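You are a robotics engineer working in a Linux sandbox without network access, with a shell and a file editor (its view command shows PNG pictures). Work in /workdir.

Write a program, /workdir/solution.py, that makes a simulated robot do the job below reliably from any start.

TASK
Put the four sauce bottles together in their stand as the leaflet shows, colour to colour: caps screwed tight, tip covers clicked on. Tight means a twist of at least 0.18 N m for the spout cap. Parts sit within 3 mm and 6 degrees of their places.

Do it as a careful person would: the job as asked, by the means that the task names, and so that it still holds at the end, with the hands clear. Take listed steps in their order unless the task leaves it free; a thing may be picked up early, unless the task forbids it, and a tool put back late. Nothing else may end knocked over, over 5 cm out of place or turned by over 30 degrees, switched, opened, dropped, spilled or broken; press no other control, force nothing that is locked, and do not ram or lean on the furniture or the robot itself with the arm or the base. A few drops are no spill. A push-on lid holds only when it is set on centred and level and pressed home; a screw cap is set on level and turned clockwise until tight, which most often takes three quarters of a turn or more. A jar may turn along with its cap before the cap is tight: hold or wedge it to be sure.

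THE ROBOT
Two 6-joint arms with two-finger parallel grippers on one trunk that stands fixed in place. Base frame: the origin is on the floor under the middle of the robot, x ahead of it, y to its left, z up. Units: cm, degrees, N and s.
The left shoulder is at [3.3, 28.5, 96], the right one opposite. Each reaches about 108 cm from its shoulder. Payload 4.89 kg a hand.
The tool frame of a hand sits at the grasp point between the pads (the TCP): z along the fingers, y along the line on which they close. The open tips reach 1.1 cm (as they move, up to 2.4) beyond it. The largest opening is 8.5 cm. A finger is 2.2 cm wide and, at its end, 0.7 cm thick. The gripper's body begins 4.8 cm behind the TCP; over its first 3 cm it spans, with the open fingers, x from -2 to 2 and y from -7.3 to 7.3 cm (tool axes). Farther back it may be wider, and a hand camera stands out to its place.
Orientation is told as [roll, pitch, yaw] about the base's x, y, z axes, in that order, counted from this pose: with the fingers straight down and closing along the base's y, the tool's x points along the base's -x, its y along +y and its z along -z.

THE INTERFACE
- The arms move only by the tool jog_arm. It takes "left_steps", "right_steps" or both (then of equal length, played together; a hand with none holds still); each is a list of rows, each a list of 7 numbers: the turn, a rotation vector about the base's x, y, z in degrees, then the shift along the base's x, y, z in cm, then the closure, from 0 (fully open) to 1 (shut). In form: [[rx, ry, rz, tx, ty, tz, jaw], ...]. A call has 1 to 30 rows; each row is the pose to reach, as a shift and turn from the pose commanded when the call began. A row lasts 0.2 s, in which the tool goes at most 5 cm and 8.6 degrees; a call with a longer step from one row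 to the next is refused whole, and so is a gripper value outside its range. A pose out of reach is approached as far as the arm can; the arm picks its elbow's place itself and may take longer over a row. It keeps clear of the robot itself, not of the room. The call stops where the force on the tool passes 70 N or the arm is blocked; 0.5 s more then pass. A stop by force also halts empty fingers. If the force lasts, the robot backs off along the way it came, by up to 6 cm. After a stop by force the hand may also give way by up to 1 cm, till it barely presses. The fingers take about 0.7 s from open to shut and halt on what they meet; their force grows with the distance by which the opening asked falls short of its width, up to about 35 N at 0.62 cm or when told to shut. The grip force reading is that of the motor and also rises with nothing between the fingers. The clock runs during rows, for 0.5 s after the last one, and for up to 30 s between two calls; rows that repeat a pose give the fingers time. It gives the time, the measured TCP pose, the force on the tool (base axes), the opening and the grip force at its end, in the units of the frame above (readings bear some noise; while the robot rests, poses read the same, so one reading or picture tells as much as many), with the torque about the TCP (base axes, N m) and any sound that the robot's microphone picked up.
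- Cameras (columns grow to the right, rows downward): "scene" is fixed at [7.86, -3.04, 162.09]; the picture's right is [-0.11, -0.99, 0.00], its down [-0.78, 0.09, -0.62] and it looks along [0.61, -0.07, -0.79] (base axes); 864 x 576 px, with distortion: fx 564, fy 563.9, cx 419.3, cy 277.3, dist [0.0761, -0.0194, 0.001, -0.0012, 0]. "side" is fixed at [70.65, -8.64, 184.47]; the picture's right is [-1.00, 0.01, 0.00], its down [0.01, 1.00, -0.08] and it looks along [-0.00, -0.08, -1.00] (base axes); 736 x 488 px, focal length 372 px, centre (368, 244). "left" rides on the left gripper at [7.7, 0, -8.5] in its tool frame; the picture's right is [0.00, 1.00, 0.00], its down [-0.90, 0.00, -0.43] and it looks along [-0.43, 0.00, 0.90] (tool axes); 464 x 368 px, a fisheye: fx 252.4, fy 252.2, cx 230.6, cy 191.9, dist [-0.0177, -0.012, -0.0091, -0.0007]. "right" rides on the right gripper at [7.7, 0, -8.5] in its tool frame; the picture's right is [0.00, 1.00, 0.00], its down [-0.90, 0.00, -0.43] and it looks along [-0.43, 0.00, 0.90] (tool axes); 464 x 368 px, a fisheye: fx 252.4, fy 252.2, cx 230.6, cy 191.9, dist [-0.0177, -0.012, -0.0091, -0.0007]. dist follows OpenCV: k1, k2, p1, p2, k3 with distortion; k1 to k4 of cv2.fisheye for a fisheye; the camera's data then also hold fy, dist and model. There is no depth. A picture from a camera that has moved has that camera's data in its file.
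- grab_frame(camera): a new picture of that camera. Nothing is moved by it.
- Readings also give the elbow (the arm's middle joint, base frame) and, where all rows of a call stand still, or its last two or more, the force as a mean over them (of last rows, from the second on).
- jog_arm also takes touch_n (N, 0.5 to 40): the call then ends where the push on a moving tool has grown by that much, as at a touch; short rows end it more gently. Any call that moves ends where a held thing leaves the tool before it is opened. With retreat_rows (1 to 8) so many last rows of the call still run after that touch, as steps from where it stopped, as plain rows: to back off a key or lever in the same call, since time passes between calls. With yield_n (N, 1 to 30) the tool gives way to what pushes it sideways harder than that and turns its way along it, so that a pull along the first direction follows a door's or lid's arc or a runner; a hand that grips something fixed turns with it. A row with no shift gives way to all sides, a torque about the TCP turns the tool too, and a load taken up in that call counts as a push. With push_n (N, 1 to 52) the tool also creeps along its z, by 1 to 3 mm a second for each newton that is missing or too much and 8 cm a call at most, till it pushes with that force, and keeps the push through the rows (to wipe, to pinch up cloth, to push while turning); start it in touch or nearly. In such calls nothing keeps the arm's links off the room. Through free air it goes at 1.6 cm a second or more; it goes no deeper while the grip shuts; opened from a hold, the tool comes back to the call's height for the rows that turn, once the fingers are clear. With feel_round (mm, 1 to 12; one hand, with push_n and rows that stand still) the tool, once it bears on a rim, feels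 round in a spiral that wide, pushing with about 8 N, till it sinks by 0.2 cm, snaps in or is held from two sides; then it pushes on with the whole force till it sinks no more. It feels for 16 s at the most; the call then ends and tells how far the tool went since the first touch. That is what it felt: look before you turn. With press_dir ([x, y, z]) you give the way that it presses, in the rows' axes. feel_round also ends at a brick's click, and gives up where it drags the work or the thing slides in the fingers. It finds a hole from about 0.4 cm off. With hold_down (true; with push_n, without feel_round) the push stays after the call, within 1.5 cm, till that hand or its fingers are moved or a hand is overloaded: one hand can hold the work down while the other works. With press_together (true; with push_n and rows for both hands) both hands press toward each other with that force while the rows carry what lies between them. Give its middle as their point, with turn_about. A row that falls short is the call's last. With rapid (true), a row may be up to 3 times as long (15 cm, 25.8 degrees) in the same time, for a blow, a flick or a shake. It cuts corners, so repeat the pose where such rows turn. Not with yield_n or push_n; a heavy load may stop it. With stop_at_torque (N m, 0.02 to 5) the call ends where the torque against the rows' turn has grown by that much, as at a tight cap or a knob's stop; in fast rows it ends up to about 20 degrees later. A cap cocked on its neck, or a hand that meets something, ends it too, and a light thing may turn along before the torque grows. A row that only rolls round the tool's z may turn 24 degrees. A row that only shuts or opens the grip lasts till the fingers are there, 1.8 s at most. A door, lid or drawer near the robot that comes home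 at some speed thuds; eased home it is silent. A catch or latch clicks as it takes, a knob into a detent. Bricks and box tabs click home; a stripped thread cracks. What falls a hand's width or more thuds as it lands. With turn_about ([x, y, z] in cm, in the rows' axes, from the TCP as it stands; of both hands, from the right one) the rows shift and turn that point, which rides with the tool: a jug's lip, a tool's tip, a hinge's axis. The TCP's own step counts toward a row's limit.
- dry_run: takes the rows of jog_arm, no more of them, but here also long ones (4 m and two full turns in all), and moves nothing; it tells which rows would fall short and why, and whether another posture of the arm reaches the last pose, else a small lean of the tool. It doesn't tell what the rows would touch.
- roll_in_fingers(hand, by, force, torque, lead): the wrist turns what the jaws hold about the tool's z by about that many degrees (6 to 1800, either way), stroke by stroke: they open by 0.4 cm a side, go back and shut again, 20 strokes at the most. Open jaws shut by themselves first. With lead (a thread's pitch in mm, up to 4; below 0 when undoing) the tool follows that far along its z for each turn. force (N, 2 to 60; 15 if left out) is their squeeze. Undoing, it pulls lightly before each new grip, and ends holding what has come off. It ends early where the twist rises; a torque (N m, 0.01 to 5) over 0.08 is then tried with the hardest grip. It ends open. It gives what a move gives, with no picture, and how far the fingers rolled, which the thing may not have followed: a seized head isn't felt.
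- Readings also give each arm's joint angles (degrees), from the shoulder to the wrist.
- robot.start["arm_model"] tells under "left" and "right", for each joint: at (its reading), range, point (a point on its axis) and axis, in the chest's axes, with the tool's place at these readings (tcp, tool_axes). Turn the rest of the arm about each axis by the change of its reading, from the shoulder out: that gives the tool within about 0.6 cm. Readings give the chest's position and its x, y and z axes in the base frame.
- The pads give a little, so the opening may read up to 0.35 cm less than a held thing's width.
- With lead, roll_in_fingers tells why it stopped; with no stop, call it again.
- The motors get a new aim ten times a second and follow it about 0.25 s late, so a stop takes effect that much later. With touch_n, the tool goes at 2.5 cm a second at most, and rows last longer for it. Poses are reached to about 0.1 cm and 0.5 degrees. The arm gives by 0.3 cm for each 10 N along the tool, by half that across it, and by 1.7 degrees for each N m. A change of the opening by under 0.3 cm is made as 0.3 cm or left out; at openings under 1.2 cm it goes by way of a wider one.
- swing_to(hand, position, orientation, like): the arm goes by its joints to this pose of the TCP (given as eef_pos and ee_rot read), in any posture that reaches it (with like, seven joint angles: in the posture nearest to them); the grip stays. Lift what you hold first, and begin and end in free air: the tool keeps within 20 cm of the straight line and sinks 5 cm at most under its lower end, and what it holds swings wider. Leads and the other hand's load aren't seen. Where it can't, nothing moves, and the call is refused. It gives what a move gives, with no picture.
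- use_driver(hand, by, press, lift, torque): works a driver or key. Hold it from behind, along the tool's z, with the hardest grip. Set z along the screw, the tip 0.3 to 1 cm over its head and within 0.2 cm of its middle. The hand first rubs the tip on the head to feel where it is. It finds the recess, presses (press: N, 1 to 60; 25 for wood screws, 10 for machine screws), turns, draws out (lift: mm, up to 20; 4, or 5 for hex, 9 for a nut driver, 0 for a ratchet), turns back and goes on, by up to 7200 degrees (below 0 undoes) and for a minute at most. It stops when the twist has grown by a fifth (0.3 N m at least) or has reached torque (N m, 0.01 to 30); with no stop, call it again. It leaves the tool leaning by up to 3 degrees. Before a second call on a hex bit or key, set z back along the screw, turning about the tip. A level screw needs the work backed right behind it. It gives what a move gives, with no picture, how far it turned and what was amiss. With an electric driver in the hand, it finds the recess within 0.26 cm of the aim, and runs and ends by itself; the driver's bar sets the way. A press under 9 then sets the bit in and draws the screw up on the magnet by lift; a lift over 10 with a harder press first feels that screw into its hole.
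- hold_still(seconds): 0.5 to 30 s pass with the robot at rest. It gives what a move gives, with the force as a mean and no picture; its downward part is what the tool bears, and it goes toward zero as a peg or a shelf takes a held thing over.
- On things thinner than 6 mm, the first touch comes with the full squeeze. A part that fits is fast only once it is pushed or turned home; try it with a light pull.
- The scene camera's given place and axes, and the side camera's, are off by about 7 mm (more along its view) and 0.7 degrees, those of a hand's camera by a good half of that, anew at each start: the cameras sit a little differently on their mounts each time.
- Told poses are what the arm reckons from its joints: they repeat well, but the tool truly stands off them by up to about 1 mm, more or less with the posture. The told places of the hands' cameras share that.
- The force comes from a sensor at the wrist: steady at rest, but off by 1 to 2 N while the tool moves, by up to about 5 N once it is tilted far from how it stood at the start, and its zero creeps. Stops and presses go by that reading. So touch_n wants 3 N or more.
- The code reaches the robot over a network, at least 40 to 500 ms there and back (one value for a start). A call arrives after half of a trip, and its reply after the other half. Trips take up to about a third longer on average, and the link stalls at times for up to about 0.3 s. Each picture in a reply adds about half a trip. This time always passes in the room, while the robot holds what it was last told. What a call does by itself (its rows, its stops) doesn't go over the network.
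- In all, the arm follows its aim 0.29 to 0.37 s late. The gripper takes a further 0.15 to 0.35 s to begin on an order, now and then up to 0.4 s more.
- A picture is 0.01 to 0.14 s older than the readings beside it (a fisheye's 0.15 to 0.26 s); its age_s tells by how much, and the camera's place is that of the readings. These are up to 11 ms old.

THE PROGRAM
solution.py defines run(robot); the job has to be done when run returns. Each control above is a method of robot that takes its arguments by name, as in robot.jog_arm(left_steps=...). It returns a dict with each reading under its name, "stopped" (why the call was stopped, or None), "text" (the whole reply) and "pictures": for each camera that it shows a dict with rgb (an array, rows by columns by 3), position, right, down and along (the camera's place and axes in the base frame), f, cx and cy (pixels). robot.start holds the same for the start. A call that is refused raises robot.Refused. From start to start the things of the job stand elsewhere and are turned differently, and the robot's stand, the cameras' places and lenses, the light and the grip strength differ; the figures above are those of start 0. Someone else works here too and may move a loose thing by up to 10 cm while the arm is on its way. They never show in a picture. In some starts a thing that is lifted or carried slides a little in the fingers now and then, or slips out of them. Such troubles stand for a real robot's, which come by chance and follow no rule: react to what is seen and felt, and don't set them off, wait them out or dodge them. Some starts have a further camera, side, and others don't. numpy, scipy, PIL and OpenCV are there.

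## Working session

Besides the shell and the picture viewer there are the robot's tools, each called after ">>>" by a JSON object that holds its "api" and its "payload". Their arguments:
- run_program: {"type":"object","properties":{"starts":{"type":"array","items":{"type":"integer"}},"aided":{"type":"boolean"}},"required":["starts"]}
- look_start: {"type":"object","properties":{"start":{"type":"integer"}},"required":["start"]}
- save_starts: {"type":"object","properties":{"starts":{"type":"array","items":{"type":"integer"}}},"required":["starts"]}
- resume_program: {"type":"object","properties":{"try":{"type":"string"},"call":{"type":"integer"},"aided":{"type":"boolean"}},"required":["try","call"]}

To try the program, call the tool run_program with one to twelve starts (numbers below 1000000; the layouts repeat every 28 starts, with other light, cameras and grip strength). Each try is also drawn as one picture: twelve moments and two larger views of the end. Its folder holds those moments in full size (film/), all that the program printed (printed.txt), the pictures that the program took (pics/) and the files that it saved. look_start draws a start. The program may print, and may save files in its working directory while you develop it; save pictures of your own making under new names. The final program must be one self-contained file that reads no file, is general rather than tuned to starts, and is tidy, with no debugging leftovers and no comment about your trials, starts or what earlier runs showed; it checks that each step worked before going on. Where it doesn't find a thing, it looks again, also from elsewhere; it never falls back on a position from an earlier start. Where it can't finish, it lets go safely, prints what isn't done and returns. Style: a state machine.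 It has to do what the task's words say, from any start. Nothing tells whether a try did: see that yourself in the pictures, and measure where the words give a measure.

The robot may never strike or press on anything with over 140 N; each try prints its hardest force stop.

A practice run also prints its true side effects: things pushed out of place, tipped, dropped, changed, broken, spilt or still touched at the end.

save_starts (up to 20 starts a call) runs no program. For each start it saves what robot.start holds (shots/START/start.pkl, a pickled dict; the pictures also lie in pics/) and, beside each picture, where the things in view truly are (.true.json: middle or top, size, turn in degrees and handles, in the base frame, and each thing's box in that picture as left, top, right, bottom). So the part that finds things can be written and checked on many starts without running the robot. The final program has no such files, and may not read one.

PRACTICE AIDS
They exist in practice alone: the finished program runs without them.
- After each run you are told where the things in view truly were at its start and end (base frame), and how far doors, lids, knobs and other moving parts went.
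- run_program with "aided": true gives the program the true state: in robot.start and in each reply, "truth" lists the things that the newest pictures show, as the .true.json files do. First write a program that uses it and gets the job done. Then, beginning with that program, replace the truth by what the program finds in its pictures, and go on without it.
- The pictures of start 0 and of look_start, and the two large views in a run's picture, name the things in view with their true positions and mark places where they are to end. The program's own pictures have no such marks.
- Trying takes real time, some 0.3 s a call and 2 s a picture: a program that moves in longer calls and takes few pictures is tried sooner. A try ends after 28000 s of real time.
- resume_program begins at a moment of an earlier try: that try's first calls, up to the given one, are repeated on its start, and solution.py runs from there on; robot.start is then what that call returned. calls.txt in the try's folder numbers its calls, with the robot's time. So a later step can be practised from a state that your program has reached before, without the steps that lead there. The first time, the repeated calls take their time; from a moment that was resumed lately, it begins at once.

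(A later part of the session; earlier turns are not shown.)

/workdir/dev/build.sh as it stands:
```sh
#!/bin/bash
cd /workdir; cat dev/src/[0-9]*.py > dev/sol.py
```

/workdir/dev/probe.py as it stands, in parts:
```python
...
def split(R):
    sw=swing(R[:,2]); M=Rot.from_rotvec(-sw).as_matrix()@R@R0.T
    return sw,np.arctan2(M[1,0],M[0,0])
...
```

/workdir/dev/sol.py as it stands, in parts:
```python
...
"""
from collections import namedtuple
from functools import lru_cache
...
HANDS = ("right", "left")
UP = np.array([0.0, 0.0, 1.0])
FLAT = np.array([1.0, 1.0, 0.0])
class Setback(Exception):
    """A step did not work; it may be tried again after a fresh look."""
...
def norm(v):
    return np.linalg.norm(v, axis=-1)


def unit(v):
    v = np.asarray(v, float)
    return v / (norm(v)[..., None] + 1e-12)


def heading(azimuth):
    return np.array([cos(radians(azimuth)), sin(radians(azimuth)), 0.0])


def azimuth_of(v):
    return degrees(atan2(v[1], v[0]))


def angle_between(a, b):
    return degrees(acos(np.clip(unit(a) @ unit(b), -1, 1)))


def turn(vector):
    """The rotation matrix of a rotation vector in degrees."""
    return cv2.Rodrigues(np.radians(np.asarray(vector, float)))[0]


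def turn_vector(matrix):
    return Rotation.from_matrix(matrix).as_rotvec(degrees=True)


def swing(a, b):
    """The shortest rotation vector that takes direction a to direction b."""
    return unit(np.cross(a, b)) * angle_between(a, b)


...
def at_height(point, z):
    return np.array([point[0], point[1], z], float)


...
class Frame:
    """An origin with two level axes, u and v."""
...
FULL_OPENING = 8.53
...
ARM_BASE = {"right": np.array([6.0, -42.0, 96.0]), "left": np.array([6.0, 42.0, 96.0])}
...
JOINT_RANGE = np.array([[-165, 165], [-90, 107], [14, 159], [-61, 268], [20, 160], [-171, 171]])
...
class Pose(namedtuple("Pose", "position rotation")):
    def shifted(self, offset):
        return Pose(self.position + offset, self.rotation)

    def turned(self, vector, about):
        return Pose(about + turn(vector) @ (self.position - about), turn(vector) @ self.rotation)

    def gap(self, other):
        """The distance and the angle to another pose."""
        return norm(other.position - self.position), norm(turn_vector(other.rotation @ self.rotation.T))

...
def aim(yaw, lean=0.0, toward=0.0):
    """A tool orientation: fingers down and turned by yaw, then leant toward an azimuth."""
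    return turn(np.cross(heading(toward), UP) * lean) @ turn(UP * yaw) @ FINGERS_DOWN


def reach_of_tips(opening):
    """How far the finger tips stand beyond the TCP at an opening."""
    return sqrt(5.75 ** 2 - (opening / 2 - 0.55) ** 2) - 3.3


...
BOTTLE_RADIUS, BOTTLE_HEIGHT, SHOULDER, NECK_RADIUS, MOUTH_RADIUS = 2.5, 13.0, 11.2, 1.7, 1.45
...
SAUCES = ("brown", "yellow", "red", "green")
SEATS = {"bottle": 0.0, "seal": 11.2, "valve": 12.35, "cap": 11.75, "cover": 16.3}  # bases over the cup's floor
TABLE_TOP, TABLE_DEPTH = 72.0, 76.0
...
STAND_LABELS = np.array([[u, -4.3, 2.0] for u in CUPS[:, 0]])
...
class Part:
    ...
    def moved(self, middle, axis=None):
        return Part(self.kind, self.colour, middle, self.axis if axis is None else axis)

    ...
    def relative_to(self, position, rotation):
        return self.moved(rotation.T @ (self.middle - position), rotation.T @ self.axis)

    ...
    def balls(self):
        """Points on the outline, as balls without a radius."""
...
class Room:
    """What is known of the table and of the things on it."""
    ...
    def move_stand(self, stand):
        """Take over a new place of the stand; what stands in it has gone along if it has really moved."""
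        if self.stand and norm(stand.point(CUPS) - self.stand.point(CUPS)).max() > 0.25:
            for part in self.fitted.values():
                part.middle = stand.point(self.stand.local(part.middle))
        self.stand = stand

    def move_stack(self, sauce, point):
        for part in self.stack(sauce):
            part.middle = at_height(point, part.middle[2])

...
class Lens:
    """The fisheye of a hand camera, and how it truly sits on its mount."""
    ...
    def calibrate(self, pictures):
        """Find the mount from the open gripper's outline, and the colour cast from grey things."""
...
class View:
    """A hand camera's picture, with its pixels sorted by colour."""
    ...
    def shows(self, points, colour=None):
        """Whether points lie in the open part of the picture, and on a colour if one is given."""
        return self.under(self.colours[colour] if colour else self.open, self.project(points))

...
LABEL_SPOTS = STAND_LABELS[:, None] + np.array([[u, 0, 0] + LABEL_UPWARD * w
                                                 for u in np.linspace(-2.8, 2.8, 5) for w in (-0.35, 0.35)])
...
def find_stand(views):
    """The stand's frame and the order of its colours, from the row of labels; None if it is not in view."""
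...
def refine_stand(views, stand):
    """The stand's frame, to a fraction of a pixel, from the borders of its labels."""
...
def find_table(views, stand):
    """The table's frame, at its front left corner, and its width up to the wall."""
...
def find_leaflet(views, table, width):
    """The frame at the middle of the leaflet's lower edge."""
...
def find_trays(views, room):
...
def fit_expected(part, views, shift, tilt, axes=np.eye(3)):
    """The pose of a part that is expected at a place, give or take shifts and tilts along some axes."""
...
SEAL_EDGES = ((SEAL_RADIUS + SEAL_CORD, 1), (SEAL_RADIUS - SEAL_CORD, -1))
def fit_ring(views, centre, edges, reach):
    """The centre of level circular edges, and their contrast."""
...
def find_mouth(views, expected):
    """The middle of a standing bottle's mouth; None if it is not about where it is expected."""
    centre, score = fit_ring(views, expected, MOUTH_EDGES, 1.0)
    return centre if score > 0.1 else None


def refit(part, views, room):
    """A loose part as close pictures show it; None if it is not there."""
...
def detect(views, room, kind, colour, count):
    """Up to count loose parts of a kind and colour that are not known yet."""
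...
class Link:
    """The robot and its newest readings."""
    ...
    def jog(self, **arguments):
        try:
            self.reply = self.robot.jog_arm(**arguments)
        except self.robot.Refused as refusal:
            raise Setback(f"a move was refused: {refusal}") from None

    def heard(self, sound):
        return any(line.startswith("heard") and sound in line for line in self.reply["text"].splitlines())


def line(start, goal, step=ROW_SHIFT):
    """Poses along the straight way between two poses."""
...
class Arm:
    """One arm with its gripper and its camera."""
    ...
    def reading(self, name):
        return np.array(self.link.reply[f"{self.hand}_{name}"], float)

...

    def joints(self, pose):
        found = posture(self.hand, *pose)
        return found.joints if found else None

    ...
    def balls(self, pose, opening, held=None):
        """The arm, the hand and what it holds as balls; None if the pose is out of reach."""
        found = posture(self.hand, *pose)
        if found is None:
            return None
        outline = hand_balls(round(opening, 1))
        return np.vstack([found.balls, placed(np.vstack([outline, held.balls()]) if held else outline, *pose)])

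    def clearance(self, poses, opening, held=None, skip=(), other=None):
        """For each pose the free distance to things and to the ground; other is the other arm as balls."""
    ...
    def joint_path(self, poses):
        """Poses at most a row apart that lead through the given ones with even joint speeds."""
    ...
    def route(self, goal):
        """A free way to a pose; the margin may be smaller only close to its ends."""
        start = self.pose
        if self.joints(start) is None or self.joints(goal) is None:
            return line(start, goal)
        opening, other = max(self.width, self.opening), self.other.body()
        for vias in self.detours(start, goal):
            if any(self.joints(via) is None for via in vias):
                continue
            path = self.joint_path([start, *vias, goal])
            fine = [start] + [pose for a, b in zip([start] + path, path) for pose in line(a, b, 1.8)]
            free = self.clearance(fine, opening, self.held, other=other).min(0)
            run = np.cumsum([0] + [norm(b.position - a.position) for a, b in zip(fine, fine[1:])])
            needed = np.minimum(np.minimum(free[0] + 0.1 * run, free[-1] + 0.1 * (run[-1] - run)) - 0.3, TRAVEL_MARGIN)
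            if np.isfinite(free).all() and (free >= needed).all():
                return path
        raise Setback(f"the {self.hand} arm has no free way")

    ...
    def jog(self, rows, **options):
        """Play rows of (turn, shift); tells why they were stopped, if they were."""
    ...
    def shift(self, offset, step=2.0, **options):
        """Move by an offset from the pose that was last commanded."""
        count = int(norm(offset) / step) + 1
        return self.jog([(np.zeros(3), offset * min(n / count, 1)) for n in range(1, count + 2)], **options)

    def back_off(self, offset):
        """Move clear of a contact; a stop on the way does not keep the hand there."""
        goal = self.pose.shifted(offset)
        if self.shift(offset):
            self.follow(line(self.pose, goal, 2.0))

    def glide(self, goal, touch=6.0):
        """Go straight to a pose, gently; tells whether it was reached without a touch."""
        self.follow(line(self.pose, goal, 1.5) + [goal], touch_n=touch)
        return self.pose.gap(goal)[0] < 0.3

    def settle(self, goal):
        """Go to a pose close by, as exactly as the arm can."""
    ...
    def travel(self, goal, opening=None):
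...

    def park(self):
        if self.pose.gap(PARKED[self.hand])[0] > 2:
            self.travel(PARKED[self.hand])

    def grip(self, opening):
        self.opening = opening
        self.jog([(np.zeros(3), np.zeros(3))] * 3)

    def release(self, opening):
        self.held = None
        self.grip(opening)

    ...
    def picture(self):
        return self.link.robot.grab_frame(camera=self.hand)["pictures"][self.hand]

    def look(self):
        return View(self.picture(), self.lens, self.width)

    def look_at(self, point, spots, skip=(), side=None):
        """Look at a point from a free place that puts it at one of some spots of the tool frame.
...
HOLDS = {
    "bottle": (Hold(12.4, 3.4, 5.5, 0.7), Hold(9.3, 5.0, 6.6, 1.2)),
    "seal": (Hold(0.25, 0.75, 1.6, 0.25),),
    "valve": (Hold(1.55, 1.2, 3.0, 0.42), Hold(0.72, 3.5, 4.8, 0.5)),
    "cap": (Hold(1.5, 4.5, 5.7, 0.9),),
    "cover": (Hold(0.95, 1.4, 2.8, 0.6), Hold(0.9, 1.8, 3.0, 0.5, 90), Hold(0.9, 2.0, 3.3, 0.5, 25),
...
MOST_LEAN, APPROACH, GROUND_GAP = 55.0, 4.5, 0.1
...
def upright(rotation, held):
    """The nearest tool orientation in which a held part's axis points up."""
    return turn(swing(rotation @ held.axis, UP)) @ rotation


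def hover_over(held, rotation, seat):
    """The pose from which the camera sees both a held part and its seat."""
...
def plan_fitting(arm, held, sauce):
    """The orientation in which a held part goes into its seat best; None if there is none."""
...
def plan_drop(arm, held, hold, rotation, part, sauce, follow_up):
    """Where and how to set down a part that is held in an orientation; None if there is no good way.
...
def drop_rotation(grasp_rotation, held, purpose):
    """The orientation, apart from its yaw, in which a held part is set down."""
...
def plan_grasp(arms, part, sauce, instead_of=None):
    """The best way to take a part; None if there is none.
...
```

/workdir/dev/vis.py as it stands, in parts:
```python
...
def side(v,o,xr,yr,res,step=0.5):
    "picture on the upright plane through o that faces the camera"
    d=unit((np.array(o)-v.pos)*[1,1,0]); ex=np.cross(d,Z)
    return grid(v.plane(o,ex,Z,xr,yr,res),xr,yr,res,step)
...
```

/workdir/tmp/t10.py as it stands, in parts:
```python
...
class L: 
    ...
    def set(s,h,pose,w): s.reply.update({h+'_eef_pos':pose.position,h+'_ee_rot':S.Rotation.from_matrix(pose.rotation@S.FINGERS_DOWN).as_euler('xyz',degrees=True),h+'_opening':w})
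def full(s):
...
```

```bash
cd /workdir; cat >> dev/src/7_plan.py <<'E'


# The hand that holds a bottle comes from the front, leaning over its camera; the other twists the cap from above.
BODY_HEIGHT, BODY_OPENING, BODY_GRIP, STROKE = 79.8, 5.8, 4.6, 60.0
Teamwork = namedtuple("Teamwork", "holder body before twister skirt above")


def plan_tightening(arms, sauce):
    """How one hand can hold a bottle while the other twists its cap; None if they cannot."""
    room, hold = arms[0].room, HOLDS["cap"][0]
    cap, stack = room.seat("cap", sauce), room.stack(sauce)
    for holder, twister in (arms, arms[::-1]):
        for lean, depth in product((62, 68, 56), (1.2, 1.5)):
            rotation = aim(room.stand.yaw + 90, lean, room.stand.yaw + 90)
            body = Pose(at_height(cap.middle, BODY_HEIGHT) - room.stand.v * depth, rotation)
            before = body.shifted(-7 * rotation[:, 2])
            if holder.clearance(line(before, body, 1.5) + [before], BODY_OPENING, skip=stack).min() < 0.1:
                continue
            outward, options = azimuth_of(cap.middle - ARM_BASE[twister.hand]), []
            for slant, off, flip in product(range(0, 41, 5), range(0, 360, 15), (0, 180)):
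                rotation = aim(outward + off + flip, slant, outward + off)
                skirt = Pose(cap.point(hold.height) - rotation[:, 2] * (reach_of_tips(hold.width) - hold.depth), rotation)
                poses = [skirt.turned(-UP * angle, cap.middle) for angle in np.linspace(0, STROKE + 15, 6)]
                poses += [pose.shifted(UP * 6) for pose in poses[::5]]
                joints = [twister.joints(pose) for pose in poses]
                if all(entry is not None for entry in joints) and np.abs(np.diff(joints[:6], axis=0)).max() < 40:
                    options.append((slant / 15 + max(map(strain, joints)), len(options), poses))
            for _, _, poses in sorted(options):
                if twister.clearance(poses, hold.opening, skip=stack, other=holder.balls(body, BODY_OPENING)).min() > 0.2:
                    return Teamwork(holder, body, before, twister, poses[0], poses[6])
    return None
E
cat > dev/src/8_job.py <<'E'


# ------------------------------------------------------------------------------------ the job

# For the look over the table: x, y, yaw and lean of each hand, high over everything.
SURVEY = {"left": ((44, 24, 45, 0), (58, 28, 10, 0), (62, 6, 0, 0)),
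          "right": ((52, -10, 45, 0), (70, -16, 45, 0), (76, -36, 10, 0), (86, -22, -10, 20))}
SURVEY_HEIGHT = 107.0
CLOSE_LOOK = ((3.5, 0, 8), (3.5, 0, 14), (3.5, 0, 20))
WIDE_LOOK = ((0, 0, 18), (0, 0, 24), (0, 0, 12))
# Over the part's final place: where it meets the rim if it is off centre, and below what it has gone in.
ENTRY = {"bottle": (3.8, 0.6), "seal": (2.0, 2.3), "valve": (0.65, 0.35), "cap": (1.45, 1.1), "cover": (0.95, 0.55)}
NUDGES = [np.zeros(3)] + [radius * heading(angle + 100 * radius) for radius, step in ((0.17, 90), (0.33, 60))
                          for angle in range(0, 360, step)]
RUN_DOWN, TIGHT_TORQUE = 840.0, 0.28
MOST_SETBACKS = 8


class Job:
    """The state machine: each state is a method that returns the next state."""

    def __init__(self, robot):
        self.link, self.room = Link(robot), Room()
        self.arms = right, left = [Arm(self.link, hand, self.room) for hand in HANDS]
        right.other, left.other = left, right
        self.tight, self.setbacks = set(), Counter()
        self.kind = self.sauce = self.part = self.grasp = self.first_look = None

    def run(self):
        state = self.survey
        while state:
            try:
                state = state()
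            except Setback as setback:
                print(f"Setback in {state.__name__} ({self.sauce} {self.kind}): {setback}")
                self.setbacks[self.kind, self.sauce] += 1
                state = self.recover if self.setbacks[self.kind, self.sauce] < MOST_SETBACKS else self.give_up

    @property
    def arm(self):
        return self.grasp.arm

    @property
    def seat(self):
        return self.room.seat(self.kind, self.sauce)

    # ---- looking

    def look_over_table(self):
        views = []
        for arm in self.arms[::-1]:
            arm.other.park()
            pictures = []
            for x, y, yaw, lean in SURVEY[arm.hand]:
                arm.travel(Pose(np.array([x, y, SURVEY_HEIGHT]), aim(yaw, lean, yaw)), FULL_OPENING)
                pictures.append(arm.picture())
            if arm.lens is None:
                arm.lens = Lens(pictures[0])
                arm.lens.calibrate(pictures)
            views += [View(picture, arm.lens, FULL_OPENING) for picture in pictures]
        return views

    def survey(self):
        """Find the stand, what surrounds it, and all parts."""
        room = self.room
        for arm in self.arms:
            if arm.pose.position[2] < SURVEY_HEIGHT:
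                arm.back_off(np.array([-3, 0, SURVEY_HEIGHT + 3 - arm.pose.position[2]]))
        views = self.look_over_table()
        found = find_stand(views)
        if found is None:
            raise Setback("the stand is not in view")
        room.table, room.table_width = find_table(views, found[0])
        room.leaflet = find_leaflet(views, room.table, room.table_width)
        room.trays = find_trays(views, room)
        room.stand, room.order = found
        for kind in SEATS:
            for colour, count in Counter(colour_of(kind, sauce) for sauce in SAUCES).items():
                room.loose += detect(views, room, kind, colour, count)
        room.ribs = [Frame(at_height(part.middle, TABLE_TOP), room.table.yaw)
                     for part in room.loose if part.kind == "seal"]
        return self.next_step

    def locate_stand(self, arm):
        """Find the stand anew, from its front and from further off if need be."""
        room = self.room
        for ahead in (0, 8, -8):
            front = room.stand.point([ahead, *STAND_LABELS[0, 1:]])
            found = find_stand([arm.look_at(front, ((0, 0, 26), (0, 0, 32)), side=-room.stand.v)])
            if found:
                room.move_stand(found[0])
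                room.order = found[1]
                return
        raise Setback("the stand is not in view")

    def next_step(self):
        """Choose what is to be done next, in the leaflet's order."""
        room = self.room
        for kind in SEATS:
            slack = [sauce for sauce in room.order if sauce not in self.tight] if kind == "cover" else []
            lacking = [sauce for sauce in room.order if (kind, sauce) not in room.fitted]
            if slack or lacking:
                self.kind = "twist" if slack else kind
                self.sauce = min(slack or lacking, key=lambda sauce: self.setbacks[self.kind, sauce] // 2)
                return self.tighten if slack else self.find_part
        return self.finish

    def find_part(self):
        """Choose a part for this step and have a close look at it."""
        room, colour = self.room, colour_of(self.kind, self.sauce)
        parts = [part for part in room.loose if (part.kind, part.colour) == (self.kind, colour)]
        if not parts:
            self.part = None
            return self.search
        plans = [(plan_grasp(self.arms, part, self.sauce), part) for part in parts]
        grasp, self.part = min(plans, key=lambda plan: plan[0].cost if plan[0] else np.inf)
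        arm = grasp.arm if grasp else self.arms[0]
        arm.other.park()
        point = self.part.top if self.kind == "bottle" and self.part.tilt < 10 else self.part.middle
        self.first_look = arm.look_at(point, CLOSE_LOOK, [self.part])
        if not self.update_part([self.first_look]):
            return self.search
        self.grasp = plan_grasp(self.arms, self.part, self.sauce)
        if self.grasp is None:
            raise Setback(f"there is no way to take the {self.part}")
        return self.pick_up

    def update_part(self, views):
        """Take over where pictures show the part; tells whether they do."""
        seen = refit(self.part, views, self.room)
        self.room.loose.remove(self.part)
        if seen:
            self.part = seen
            self.room.loose.append(seen)
        return seen is not None

    def search(self):
        """Look for a part that is missing: round its last place, then all over the table."""
        room, arm, colour = self.room, self.arms[0], colour_of(self.kind, self.sauce)

        def lookouts():
            if self.part:
                arm.other.park()
                place = at_height(self.part.middle, TABLE_TOP + (BOTTLE_HEIGHT if self.kind == "bottle" else 0))
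                yield [arm.look_at(place, WIDE_LOOK, side=side) for side in (-room.stand.v, room.stand.u)]
            yield self.look_over_table()
            for u, v in product((-12, 12), (-9, 9)):
                yield [arm.look_at(room.stand.point([u, v, 0]), WIDE_LOOK)]

        for views in lookouts():
            found = detect(views, room, self.kind, colour, 1)
            if found:
                room.loose += found
                return self.find_part
        raise Setback(f"the {colour} {self.kind} is nowhere to be seen")

    # ---- taking and bringing

    def pick_up(self):
        arm, room = self.arm, self.room
        arm.other.park()
        arm.travel(self.grasp.approach, self.grasp.hold.opening)
        view, before = arm.look(), self.part
        if not self.update_part([view]):
            return self.search
        if norm(self.part.middle - before.middle) > 0.8 or not self.update_part([view, self.first_look]):
            raise Setback(f"the {before} has moved")
        grasp = self.grasp = plan_grasp([arm], self.part, self.sauce)
        if grasp is None:
            raise Setback(f"there is no way to take the {self.part}")
        if arm.pose.gap(grasp.approach)[0] > 1.0 or arm.pose.gap(grasp.approach)[1] > 6:
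            arm.travel(grasp.approach, grasp.hold.opening)
        arm.opening = grasp.hold.opening
        arm.settle(grasp.approach)
        if not arm.glide(grasp.pose):
            raise Setback(f"the fingers met something on their way to the {self.part}")
        arm.settle(grasp.pose)
        arm.grip(0.0)
        if abs(arm.width - grasp.hold.width) > (0.7 if grasp.hold.skew else 0.3):
            raise Setback(f"the fingers have closed to {arm.width} cm on the {self.part}")
        room.loose.remove(self.part)
        arm.held, arm.held_width = grasp.held, arm.width
        arm.back_off(grasp.approach.position - grasp.pose.position)
        return self.bring if grasp.purpose == "fit" else self.set_aside

    def set_aside(self):
        """Set the held part down where it can be taken better."""
        arm, grasp = self.arm, self.grasp
        purpose = "move" if grasp.purpose == "move" else "raise"
        rotation = drop_rotation(arm.pose.rotation, arm.held, purpose)
        drop = (plan_drop(arm, arm.held, grasp.hold, rotation, self.part, self.sauce, purpose == "move")
                or plan_drop(arm, arm.held, grasp.hold, rotation, self.part, self.sauce, False))
        if drop is None:
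            raise Setback(f"there is no free spot for the {self.part}")
        arm.travel(drop.pose.shifted(UP * APPROACH))
        arm.shift(-UP * (APPROACH - 1.2), step=0.5, touch_n=4)
        if not self.link.reply["stopped"]:
            arm.shift(-UP * 1.6, step=0.15, touch_n=4)
        self.part = drop.part
        self.room.loose.append(drop.part)
        arm.release(grasp.hold.opening)
        arm.back_off(APPROACH * unit(UP - arm.pose.rotation[:, 2]))
        return self.find_part

    def bring(self):
        """Carry the part over its seat and see exactly where both are."""
        arm = self.arm
        for _ in range(4):
            rotation = plan_fitting(arm, arm.held, self.sauce)
            if rotation is None:
                return self.set_aside
            arm.travel(hover_over(arm.held, rotation, self.seat))
            view, held, seat = arm.look(), arm.held, self.seat
            if not self.see_seat(view):
                self.locate_stand(arm)
                continue
            self.see_load(view)
            if (norm(arm.held.middle - held.middle) < 0.5 and angle_between(arm.held.axis, held.axis) < 8
                    and norm(self.seat.middle - seat.middle) < 0.8):
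                return self.set_on
        raise Setback(f"the {self.part} and its seat do not keep their places")

    def see_load(self, view):
        """Take over how the part sits between the pads: it may have slid along them or turned about their line."""
        arm = self.arm
        load, pose = arm.load, arm.pose
        if load.kind == "seal":
            centre, score = fit_ring([view], load.middle, SEAL_EDGES, 0.6)
            seen = load.moved(centre) if score > 0.1 else None
        else:
            fit = fit_expected(load, [view], (0.12, 0.04, 0.12), (2.0, 0.7, 2.0), pose.rotation)
            seen = fit.part if fit and fit.error < 1.5 else None
        if seen is None:
            raise Setback(f"the {load} is not seen between the fingers")
        arm.held = seen.relative_to(*pose)

    def see_seat(self, view):
        """Take over where a picture shows what the part goes on; tells whether it does."""
        room = self.room
        if self.kind == "bottle":
            stand = refine_stand([view], room.stand)
            spots = stand.point(LABEL_SPOTS)
            cover = [view.shows(label, colour).mean() for label, colour in zip(spots, room.order) if view.shows(label).all()]
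            if len(cover) < 2 or np.median(cover) < 0.7:
                return False
            room.move_stand(stand)
            return True
        if self.kind in ("seal", "valve"):
            point = find_mouth([view], room.fitted["bottle", self.sauce].top)
        else:
            below = room.fitted["valve" if self.kind == "cap" else "cap", self.sauce]
            fit = fit_expected(below, [view], (0.5, 0.5, 0.04), (0.5, 0.5, 0.5))
            point = fit.part.middle if fit and fit.error < 1.5 else None
        if point is not None:
            room.move_stack(self.sauce, point)
        return point is not None

    # ---- fitting

    def set_on(self):
        """Lower the part into its seat; where it meets a rim, try right beside."""
        arm, seat = self.arm, self.seat
        rim, inside = ENTRY[self.kind]
        rotation = upright(arm.pose.rotation, arm.held)
        home = Pose(seat.middle - rotation @ arm.held.middle, rotation)
        arm.settle(Pose(at_height(home.position, arm.pose.position[2]), rotation))
        for nudge in NUDGES:
            arm.settle(home.shifted(nudge + UP * (rim + 0.45)))
            arm.shift(-UP * (rim + 0.8), step=0.2 if self.kind == "bottle" else 0.12, touch_n=4)
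            if arm.load.middle[2] - seat.middle[2] < inside:
                if self.kind != "seal":
                    self.room.move_stack(self.sauce, arm.load.middle)
                return {"seal": self.push_seal, "cap": self.run_down, "cover": self.click_on}.get(self.kind, self.let_go)
            arm.back_off(UP * 0.5)
        raise Setback(f"the {self.part} does not go into its seat")

    def let_go(self):
        arm = self.arm
        self.room.fitted[self.kind, self.sauce] = self.seat.moved(at_height(arm.load.middle, self.seat.middle[2]))
        arm.release(self.grasp.hold.opening)
        arm.back_off(UP * APPROACH)
        return self.check_fit

    def push_seal(self):
        """Let the seal drop on the neck and push it down to the shoulder with the finger tips on either side."""
        arm, seal = self.arm, self.seat
        self.room.fitted[self.kind, self.sauce] = seal
        arm.release(HOLDS["seal"][0].opening)
        arm.back_off(UP * 2.0)
        arm.opening = 2 * NECK_RADIUS + 0.3
        home = Pose(seal.top + UP * reach_of_tips(arm.opening), arm.pose.rotation)
        arm.settle(home.shifted(UP * 2.6))
        for force in (18, 30, 40):
            arm.shift(UP * (home.position[2] - arm.pose.position[2] - 0.04 * force), step=0.2, touch_n=force)
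            if arm.pose.position[2] < home.position[2] + 0.1:
                break
        arm.back_off(UP * 6.0)
        return self.check_fit

    def run_down(self):
        """Screw the cap most of the way down, stroke by stroke, pushing lightly so that the thread takes."""
        arm, axis, left = self.arm, self.seat.middle, RUN_DOWN
        self.room.fitted[self.kind, self.sauce] = self.seat
        arm.held = None
        while True:
            angle = min(arm.room_to_turn(axis, -1), left)
            arm.twist(-angle, axis, push_n=12)
            left -= angle
            arm.grip(HOLDS["cap"][0].opening - 0.3)
            if left < 20:
                break
            arm.twist(min(arm.room_to_turn(axis, 1), left), axis)
            arm.grip(0.0)
            if abs(arm.width - HOLDS["cap"][0].width) > 0.3:
                raise Setback("the fingers have missed the cap")
        arm.back_off(UP * 6.0)
        return self.check_fit

    def click_on(self):
        """Let go of the cover and press it home with the shut finger tips."""
        arm, cover = self.arm, self.seat
        self.room.fitted[self.kind, self.sauce] = cover
        arm.shift(-UP * 0.4, step=0.1, touch_n=7)
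        arm.release(self.grasp.hold.opening)
        arm.back_off(APPROACH * unit(UP - arm.pose.rotation[:, 2]))
        rotation = turn(swing(arm.pose.rotation[:, 2], -UP)) @ arm.pose.rotation
        home = Pose(cover.top + UP * reach_of_tips(0.0), rotation)
        arm.travel(home.shifted(UP * 3.0), 0.0)
        arm.settle(home.shifted(UP * 0.9))
        for force in (28, 40, 52):
            arm.jog([(np.zeros(3), np.zeros(3))] * 10, push_n=force)
            if self.link.heard("snap"):
                break
        arm.back_off(UP * 4.0)
        return self.check_fit

    def check_fit(self):
        """See that the part sits in its place."""
        arm, part = self.arm, self.room.fitted[self.kind, self.sauce]
        arm.grip(6.0)
        view = arm.look()
        return self.next_step

    def tighten(self):
        """Hold the bottle with one hand and twist its cap with the other until it is tight."""
        plan = plan_tightening(self.arms, self.sauce)
        if plan is None:
            raise Setback("the hands cannot both get at the bottle")
        holder, twister, hold = plan.holder, plan.twister, HOLDS["cap"][0]
        axis = self.room.seat("cap", self.sauce).middle
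        twister.park()
        holder.travel(plan.before, BODY_OPENING)
        if not holder.glide(plan.body):
            raise Setback("the fingers met something on their way to the bottle")
        holder.grip(BODY_GRIP)
        twister.travel(plan.above, hold.opening)
        if not twister.glide(plan.skirt):
            raise Setback("the fingers met something on their way to the cap")
        for _ in range(16):
            if self.twist_cap(twister, axis):
                self.tight.add(self.sauce)
            twister.grip(hold.opening)
            if self.sauce in self.tight:
                break
            twister.twist(turn_vector(plan.skirt.rotation @ twister.pose.rotation.T)[2], axis)
            twister.settle(plan.skirt)
        twister.back_off(UP * 6.0)
        holder.grip(BODY_OPENING)
        holder.back_off(plan.before.position - plan.body.position)
        if self.sauce not in self.tight:
            raise Setback("the cap does not get tight")
        return self.next_step

    def twist_cap(self, arm, axis):
        """One stroke on a cap; tells whether it has become tight."""
        start, idle = arm.pose, arm.torque_about(axis)
        arm.grip(0.0)
        if not arm.twist(-STROKE, axis, step=5.0, stop_at_torque=0.07):
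            return False
        while arm.torque_about(axis) - idle < TIGHT_TORQUE:
            if start.gap(arm.pose)[1] > STROKE + 12:
                return False
            arm.twist(-2.5, axis)
        return True

    # ---- endings

    def recover(self):
        """Get the hands empty and clear, so that the step can begin anew."""
        for arm in self.arms:
            if arm.held and arm.width < arm.held_width - 0.45:
                arm.held = None
            elif arm.held:
                arm.back_off(UP * 3.0)
                return self.set_aside
            if arm.pose.position[2] < 100:
                arm.grip(min(arm.width + 1.2, FULL_OPENING))
                arm.back_off(APPROACH * unit(UP - arm.pose.rotation[:, 2]))
        return self.next_step if self.room.stand else self.survey

    def finish(self):
        for arm in self.arms:
            arm.park()
        print("All four bottles are put together.")

    def give_up(self):
        print("Not done.")


def run(robot):
    Job(robot).run()
E
python - <<'E'
p='/workdir/dev/src/6_arm.py'; s=open(p).read()
s=s.replace('''    def park(self):''','''    def room_to_turn(self, axis, way):
        """How far the hand can turn about an upright axis, counterclockwise if way is 1 and clockwise if it is -1."""
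        start, before = self.pose, self.joints(self.pose)
        skip = [part for part in self.room.parts if norm((part.middle - axis) * FLAT) < 1]
        for angle in range(10, 330, 10):
            pose = start.turned(UP * way * angle, axis)
            joints = self.joints(pose)
            if (joints is None or abs(joints[5]) > JOINT_RANGE[5, 1] - 6 or abs(joints - before).max() > 30
                    or self.clearance([pose], max(self.width, self.opening), skip=skip).min() < 0.1):
                break
            before = joints
        return angle - 10

    def twist(self, angle, axis, step=8.0, **options):
        """Turn about an upright axis; tells why it was stopped, if it was."""
        for part in np.diff(np.linspace(0, angle, int(abs(angle) / step / 27) + 2)):
            count = int(abs(part) / step) + 1
            pivot = [float(value) for value in (axis - self.pose.position) * FLAT]
            stop = self.jog([(UP * part * min(n / count, 1), np.zeros(3)) for n in range(1, count + 3)],
                            turn_about=pivot, **options)
            if stop:
                return stop
        return None

    def park(self):''')
s=s.replace('''    def joints(self, pose):''','''    def torque_about(self, axis):
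        """The torque on the hand about an upright axis."""
        lever = (self.pose.position - axis) / 100
        return (self.reading("wrist_torque") + np.cross(lever, self.reading("wrist_force")))[2]

    def joints(self, pose):''')
s=s.replace('''            return line(start, goal)
        opening, other''','''            return line(start, goal)
        if self.room.stand is None:
            return self.joint_path([start, goal])
        opening, other''')
s=s.replace('''        count = int(norm(offset) / step) + 1
        return self.jog([(np.zeros(3), offset * min(n / count, 1)) for n in range(1, count + 2)], **options)''','''        count = min(int(norm(offset) / step) + 1, 28)
        return self.jog([(np.zeros(3), offset * min(n / count, 1)) for n in range(1, count + 2)], **options)''')
open(p,'w').write(s)
p='/workdir/dev/src/1_base.py'; s=open(p).read()
s=s.replace("from collections import namedtuple","from collections import Counter, namedtuple")
open(p,'w').write(s)
E
cat > dev/harness.py <<'E'
"""Development wrapper: logs calls, pictures and truth, saves the job at each step for resuming."""
import sys, os, pickle, time, traceback, glob
sys.path.insert(0,'/workdir/dev')
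import numpy as np
import sol as S
np.set_printoptions(precision=2,suppress=True,linewidth=200)
class Proxy:
    def __init__(s,r,n=0):
        s.r=r; s.start=r.start; s.Refused=r.Refused; s.n=n; s.calls=open('trace.txt','w'); s.job=None; s.state=''; s.last=r.start; s.k=0
        os.makedirs('log',exist_ok=True)
    def jog_arm(s,**kw):
        L=s.r.jog_arm(**kw); s.n+=1; s.last=L
        h='left' if 'left_steps' in kw else 'right'; rows=kw[h+'_steps']
        ex=[l for l in L['text'].split('\n') if l.startswith('heard')]
        print(s.n,s.state,h[0],len(rows),np.round(rows[-1],2),{k:(np.round(v,2) if k=='turn_about' else v) for k,v in kw.items() if 'steps' not in k},'->',L[h+'_eef_pos'],L[h+'_ee_rot'],'F',L[h+'_wrist_force'],'T',L[h+'_wrist_torque'],'w',L[h+'_opening'],L['stopped'] or '',ex or '','t',L['t'],file=s.calls,flush=True)
        if ex and 'snap' not in ex[0]: print('   ',s.n,s.state,ex)
        return L
    def grab_frame(s,camera):
        r=s.r.grab_frame(camera=camera); s.n+=1
        j=s.job; a=[a for a in j.arms if a.hand==camera][0]
        e=dict(tag=f'{s.n} {s.state} {j.sauce} {j.kind}',n=s.n,state=s.state,cam=camera,pic=r['pictures'][camera],truth=r.get('truth'),read={k:v for k,v in s.last.items() if k not in('pictures','text','truth')},kind=j.kind,sauce=j.sauce,part=j.part,held=a.held,room=j.room,mount=None if a.lens is None else (a.lens.mount,a.lens.white))
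        pickle.dump(e,open(f'log/{s.n:04d}.pkl','wb')); print(s.n,s.state,'picture',camera,file=s.calls,flush=True)
        return r
STATES='survey next_step find_part search pick_up set_aside bring set_on let_go push_seal run_down click_on check_fit tighten recover finish give_up'.split()
class Stop(Exception): pass
def run(robot,resume=None,until=None,limit=None,verbose=True):
    P=Proxy(robot); job=S.Job(P); P.job=job
    if resume:
        d=pickle.load(open(glob.glob(f'/workdir/runs/{resume[0]}*/log/job{resume[1]:04d}.pkl')[0],'rb')); P.n=resume[1]
        job.room.__dict__.update(d['room'].__dict__); job.tight=d['tight']
        for a,(lens,op) in zip(job.arms,d['arms']): a.lens=lens; a.opening=op
    def wrap(name):
        f=getattr(S.Job,name)
        def g():
            P.state=name
            if name=='next_step':
                pickle.dump(dict(room=job.room,tight=job.tight,arms=[(a.lens,a.opening) for a in job.arms]),open(f'log/job{P.n:04d}.pkl','wb'))
            n=P.n; r=f(job)
            if name=='next_step':
                if verbose: print(f'[{P.n}] {job.sauce} {job.kind} t={P.last["t"]}',flush=True)
                if until and job.kind==until: raise Stop
            if name=='find_part' and job.grasp and verbose and r.__name__=='pick_up':
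                g=job.grasp; print('   ',n,job.part.middle,'tilt %.0f az %.0f'%(job.part.tilt,S.azimuth_of(job.part.axis)),g.arm.hand,g.purpose,S.HOLDS[job.kind].index(g.hold),'lean %.0f'%g.pose.lean)
            if name=='search': print('   ',n,'search')
            if limit and sum(job.setbacks.values())>=limit: raise Stop
            return r
        g.__name__=name; setattr(job,name,g)
    for n in [n for n in dir(S.Job) if n in STATES or n in getattr(S,'MORE',())]: wrap(n)
    if resume: job.survey=job.next_step
    try: job.run()
    except Stop: print('stopped by harness')
    except Exception: traceback.print_exc(file=sys.stdout)
    print('calls',P.n,'t',P.last['t'],'cpu %.0f'%time.process_time(),'setbacks',sum(job.setbacks.values()))
E
cat > dev/use.sh <<'E'
#!/bin/bash
# use.sh 'keyword arguments of harness.run'
cd /workdir; dev/build.sh
cat > solution.py <<F
import sys; sys.path.insert(0,'/workdir/dev')
import harness
def run(robot): harness.run(robot,$1)
F
E
chmod +x dev/use.sh; dev/use.sh "limit=4"; python -c "
import sys; sys.path.insert(0,'dev'); import harness"
cat > tmp/t12.py <<'E'
import sys; sys.path.insert(0,'/workdir/tmp')
from t10 import *
for s in range(28,38):
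    r=full(s); l=L(); arms=[S.Arm(l,h,r) for h in S.HANDS]; arms[0].other,arms[1].other=arms[1],arms[0]
    r.loose=[p for p in r.loose if p.kind=='cover']
    for k in ('bottle','seal','valve','cap'):
        for c in r.order: r.fitted[k,c]=r.seat(k,c)
    o=[]
    for c in r.order:
        t=time.time(); p=S.plan_tightening(arms,c)
        o.append('NONE' if not p else f"{p.holder.hand[0]} {p.body.lean:.0f} {p.skirt.lean:.0f} {time.time()-t:.1f}s")
    print(s,o)
E
python tmp/t12.py
```

```text
28 ['r 62 0 0.2s', 'r 62 0 0.2s', 'r 62 0 0.2s', 'r 62 0 0.2s']
29 ['r 62 0 0.2s', 'r 62 0 0.2s', 'r 62 0 0.2s', 'r 62 0 0.2s']
30 ['r 62 0 0.2s', 'r 62 0 0.2s', 'r 62 0 0.2s', 'r 62 0 0.2s']
31 ['r 62 0 0.2s', 'r 62 0 0.2s', 'r 62 0 0.2s', 'r 62 0 0.2s']
32 ['r 62 0 0.2s', 'r 62 0 0.2s', 'r 62 0 0.2s', 'r 62 0 0.2s']
33 ['r 62 0 0.2s', 'r 62 0 0.2s', 'r 62 10 0.5s', 'r 68 30 0.4s']
34 ['r 62 0 0.2s', 'r 62 0 0.2s', 'r 62 5 0.6s', 'r 68 30 0.4s']
35 ['r 62 0 0.2s', 'r 62 0 0.2s', 'r 62 0 0.2s', 'r 62 0 0.2s']
36 ['r 62 0 0.2s', 'r 62 0 0.2s', 'r 62 0 0.2s', 'r 62 0 0.2s']
37 ['r 62 0 0.2s', 'r 62 0 0.2s', 'r 62 0 0.2s', 'r 62 0 0.2s']
```

>>> {"api": "run_program", "payload": {"starts": [0], "aided": true}}

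```text
start 0: the program ran to its end; ended at 168 s after 89 calls; force stops 0; side effects: sauce chocolate is still touched; picture: runs/027_start0/film.png
truly, at the start (base frame, cm): bottle stand middle [66.0, -7.0, 74.4], turned -45.0 degrees; chocolate bottle middle [46.9, 17.7, 79.1], turned -45.0 degrees; neck seal middle [38.0, 16.0, 73.6], turned -45.0 degrees; drip valve middle [62.1, -25.6, 73.0], turned 165.0 degrees; caramel bottle middle [64.9, 8.7, 78.5], turned 49.0 degrees; neck seal middle [44.4, 9.6, 73.6], turned -45.0 degrees; drip valve middle [86.5, -27.5, 73.6], turned -45.0 degrees; berry bottle middle [53.5, -15.3, 78.5], turned 121.0 degrees; neck seal middle [36.6, 8.2, 73.6], turned -45.0 degrees; drip valve middle [76.3, -43.0, 73.0], turned -115.0 degrees; mint bottle middle [51.2, -5.9, 78.5], turned -128.0 degrees; neck seal middle [43.7, 1.8, 73.6], turned -45.0 degrees; drip valve middle [94.5, -45.8, 73.0], turned -3.0 degrees; spout cap middle [100.8, -42.3, 73.7], turned -49.0 degrees; tip cover middle [70.1, -36.2, 72.7], turned 132.0 degrees; spout cap middle [96.0, -26.4, 75.3], turned -45.0 degrees
truly, at the end (base frame, cm): bottle stand middle [66.0, -7.0, 74.4], turned -45.0 degrees; chocolate bottle middle [59.1, 1.1, 87.9], turned -62.0 degrees; neck seal middle [38.0, 16.0, 73.6], turned -45.0 degrees; drip valve middle [62.1, -25.6, 73.0], turned 165.0 degrees; caramel bottle middle [64.9, 8.7, 78.5], turned 49.0 degrees; neck seal middle [44.4, 9.6, 73.6], turned -45.0 degrees; drip valve middle [86.5, -27.5, 73.6], turned -45.0 degrees; berry bottle middle [53.5, -15.3, 78.5], turned 121.0 degrees; neck seal middle [36.6, 8.2, 73.6], turned -45.0 degrees; drip valve middle [76.3, -43.0, 73.0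], turned -115.0 degrees; mint bottle middle [51.2, -5.9, 78.5], turned -128.0 degrees; neck seal middle [43.7, 1.8, 73.6], turned -45.0 degrees; drip valve middle [94.5, -45.8, 73.0], turned -3.0 degrees; spout cap middle [100.8, -42.3, 73.7], turned -49.0 degrees; tip cover middle [70.1, -36.2, 72.7], turned 132.0 degrees; spout cap middle [96.0, -26.4, 75.3], turned -45.0 degrees
[20] brown bottle t=36.0
    20 [46.75 17.72 79.1 ] tilt 0 az 0 right fit 0 lean 0
Setback in bring (brown bottle): the right hand has no place to look from
    38 [50.31 17.98 79.1 ] tilt 0 az 0 right fit 0 lean 0
Setback in bring (brown bottle): the right hand has no place to look from
    56 [50.42 17.91 79.1 ] tilt 0 az 0 right fit 0 lean 0
Setback in bring (brown bottle): the right hand has no place to look from
    75 [50.49 17.94 79.1 ] tilt 0 az 0 right fit 0 lean 0
Setback in bring (brown bottle): the right hand has no place to look from
stopped by harness
calls 89 t 167.4 cpu 16 setbacks 4
```

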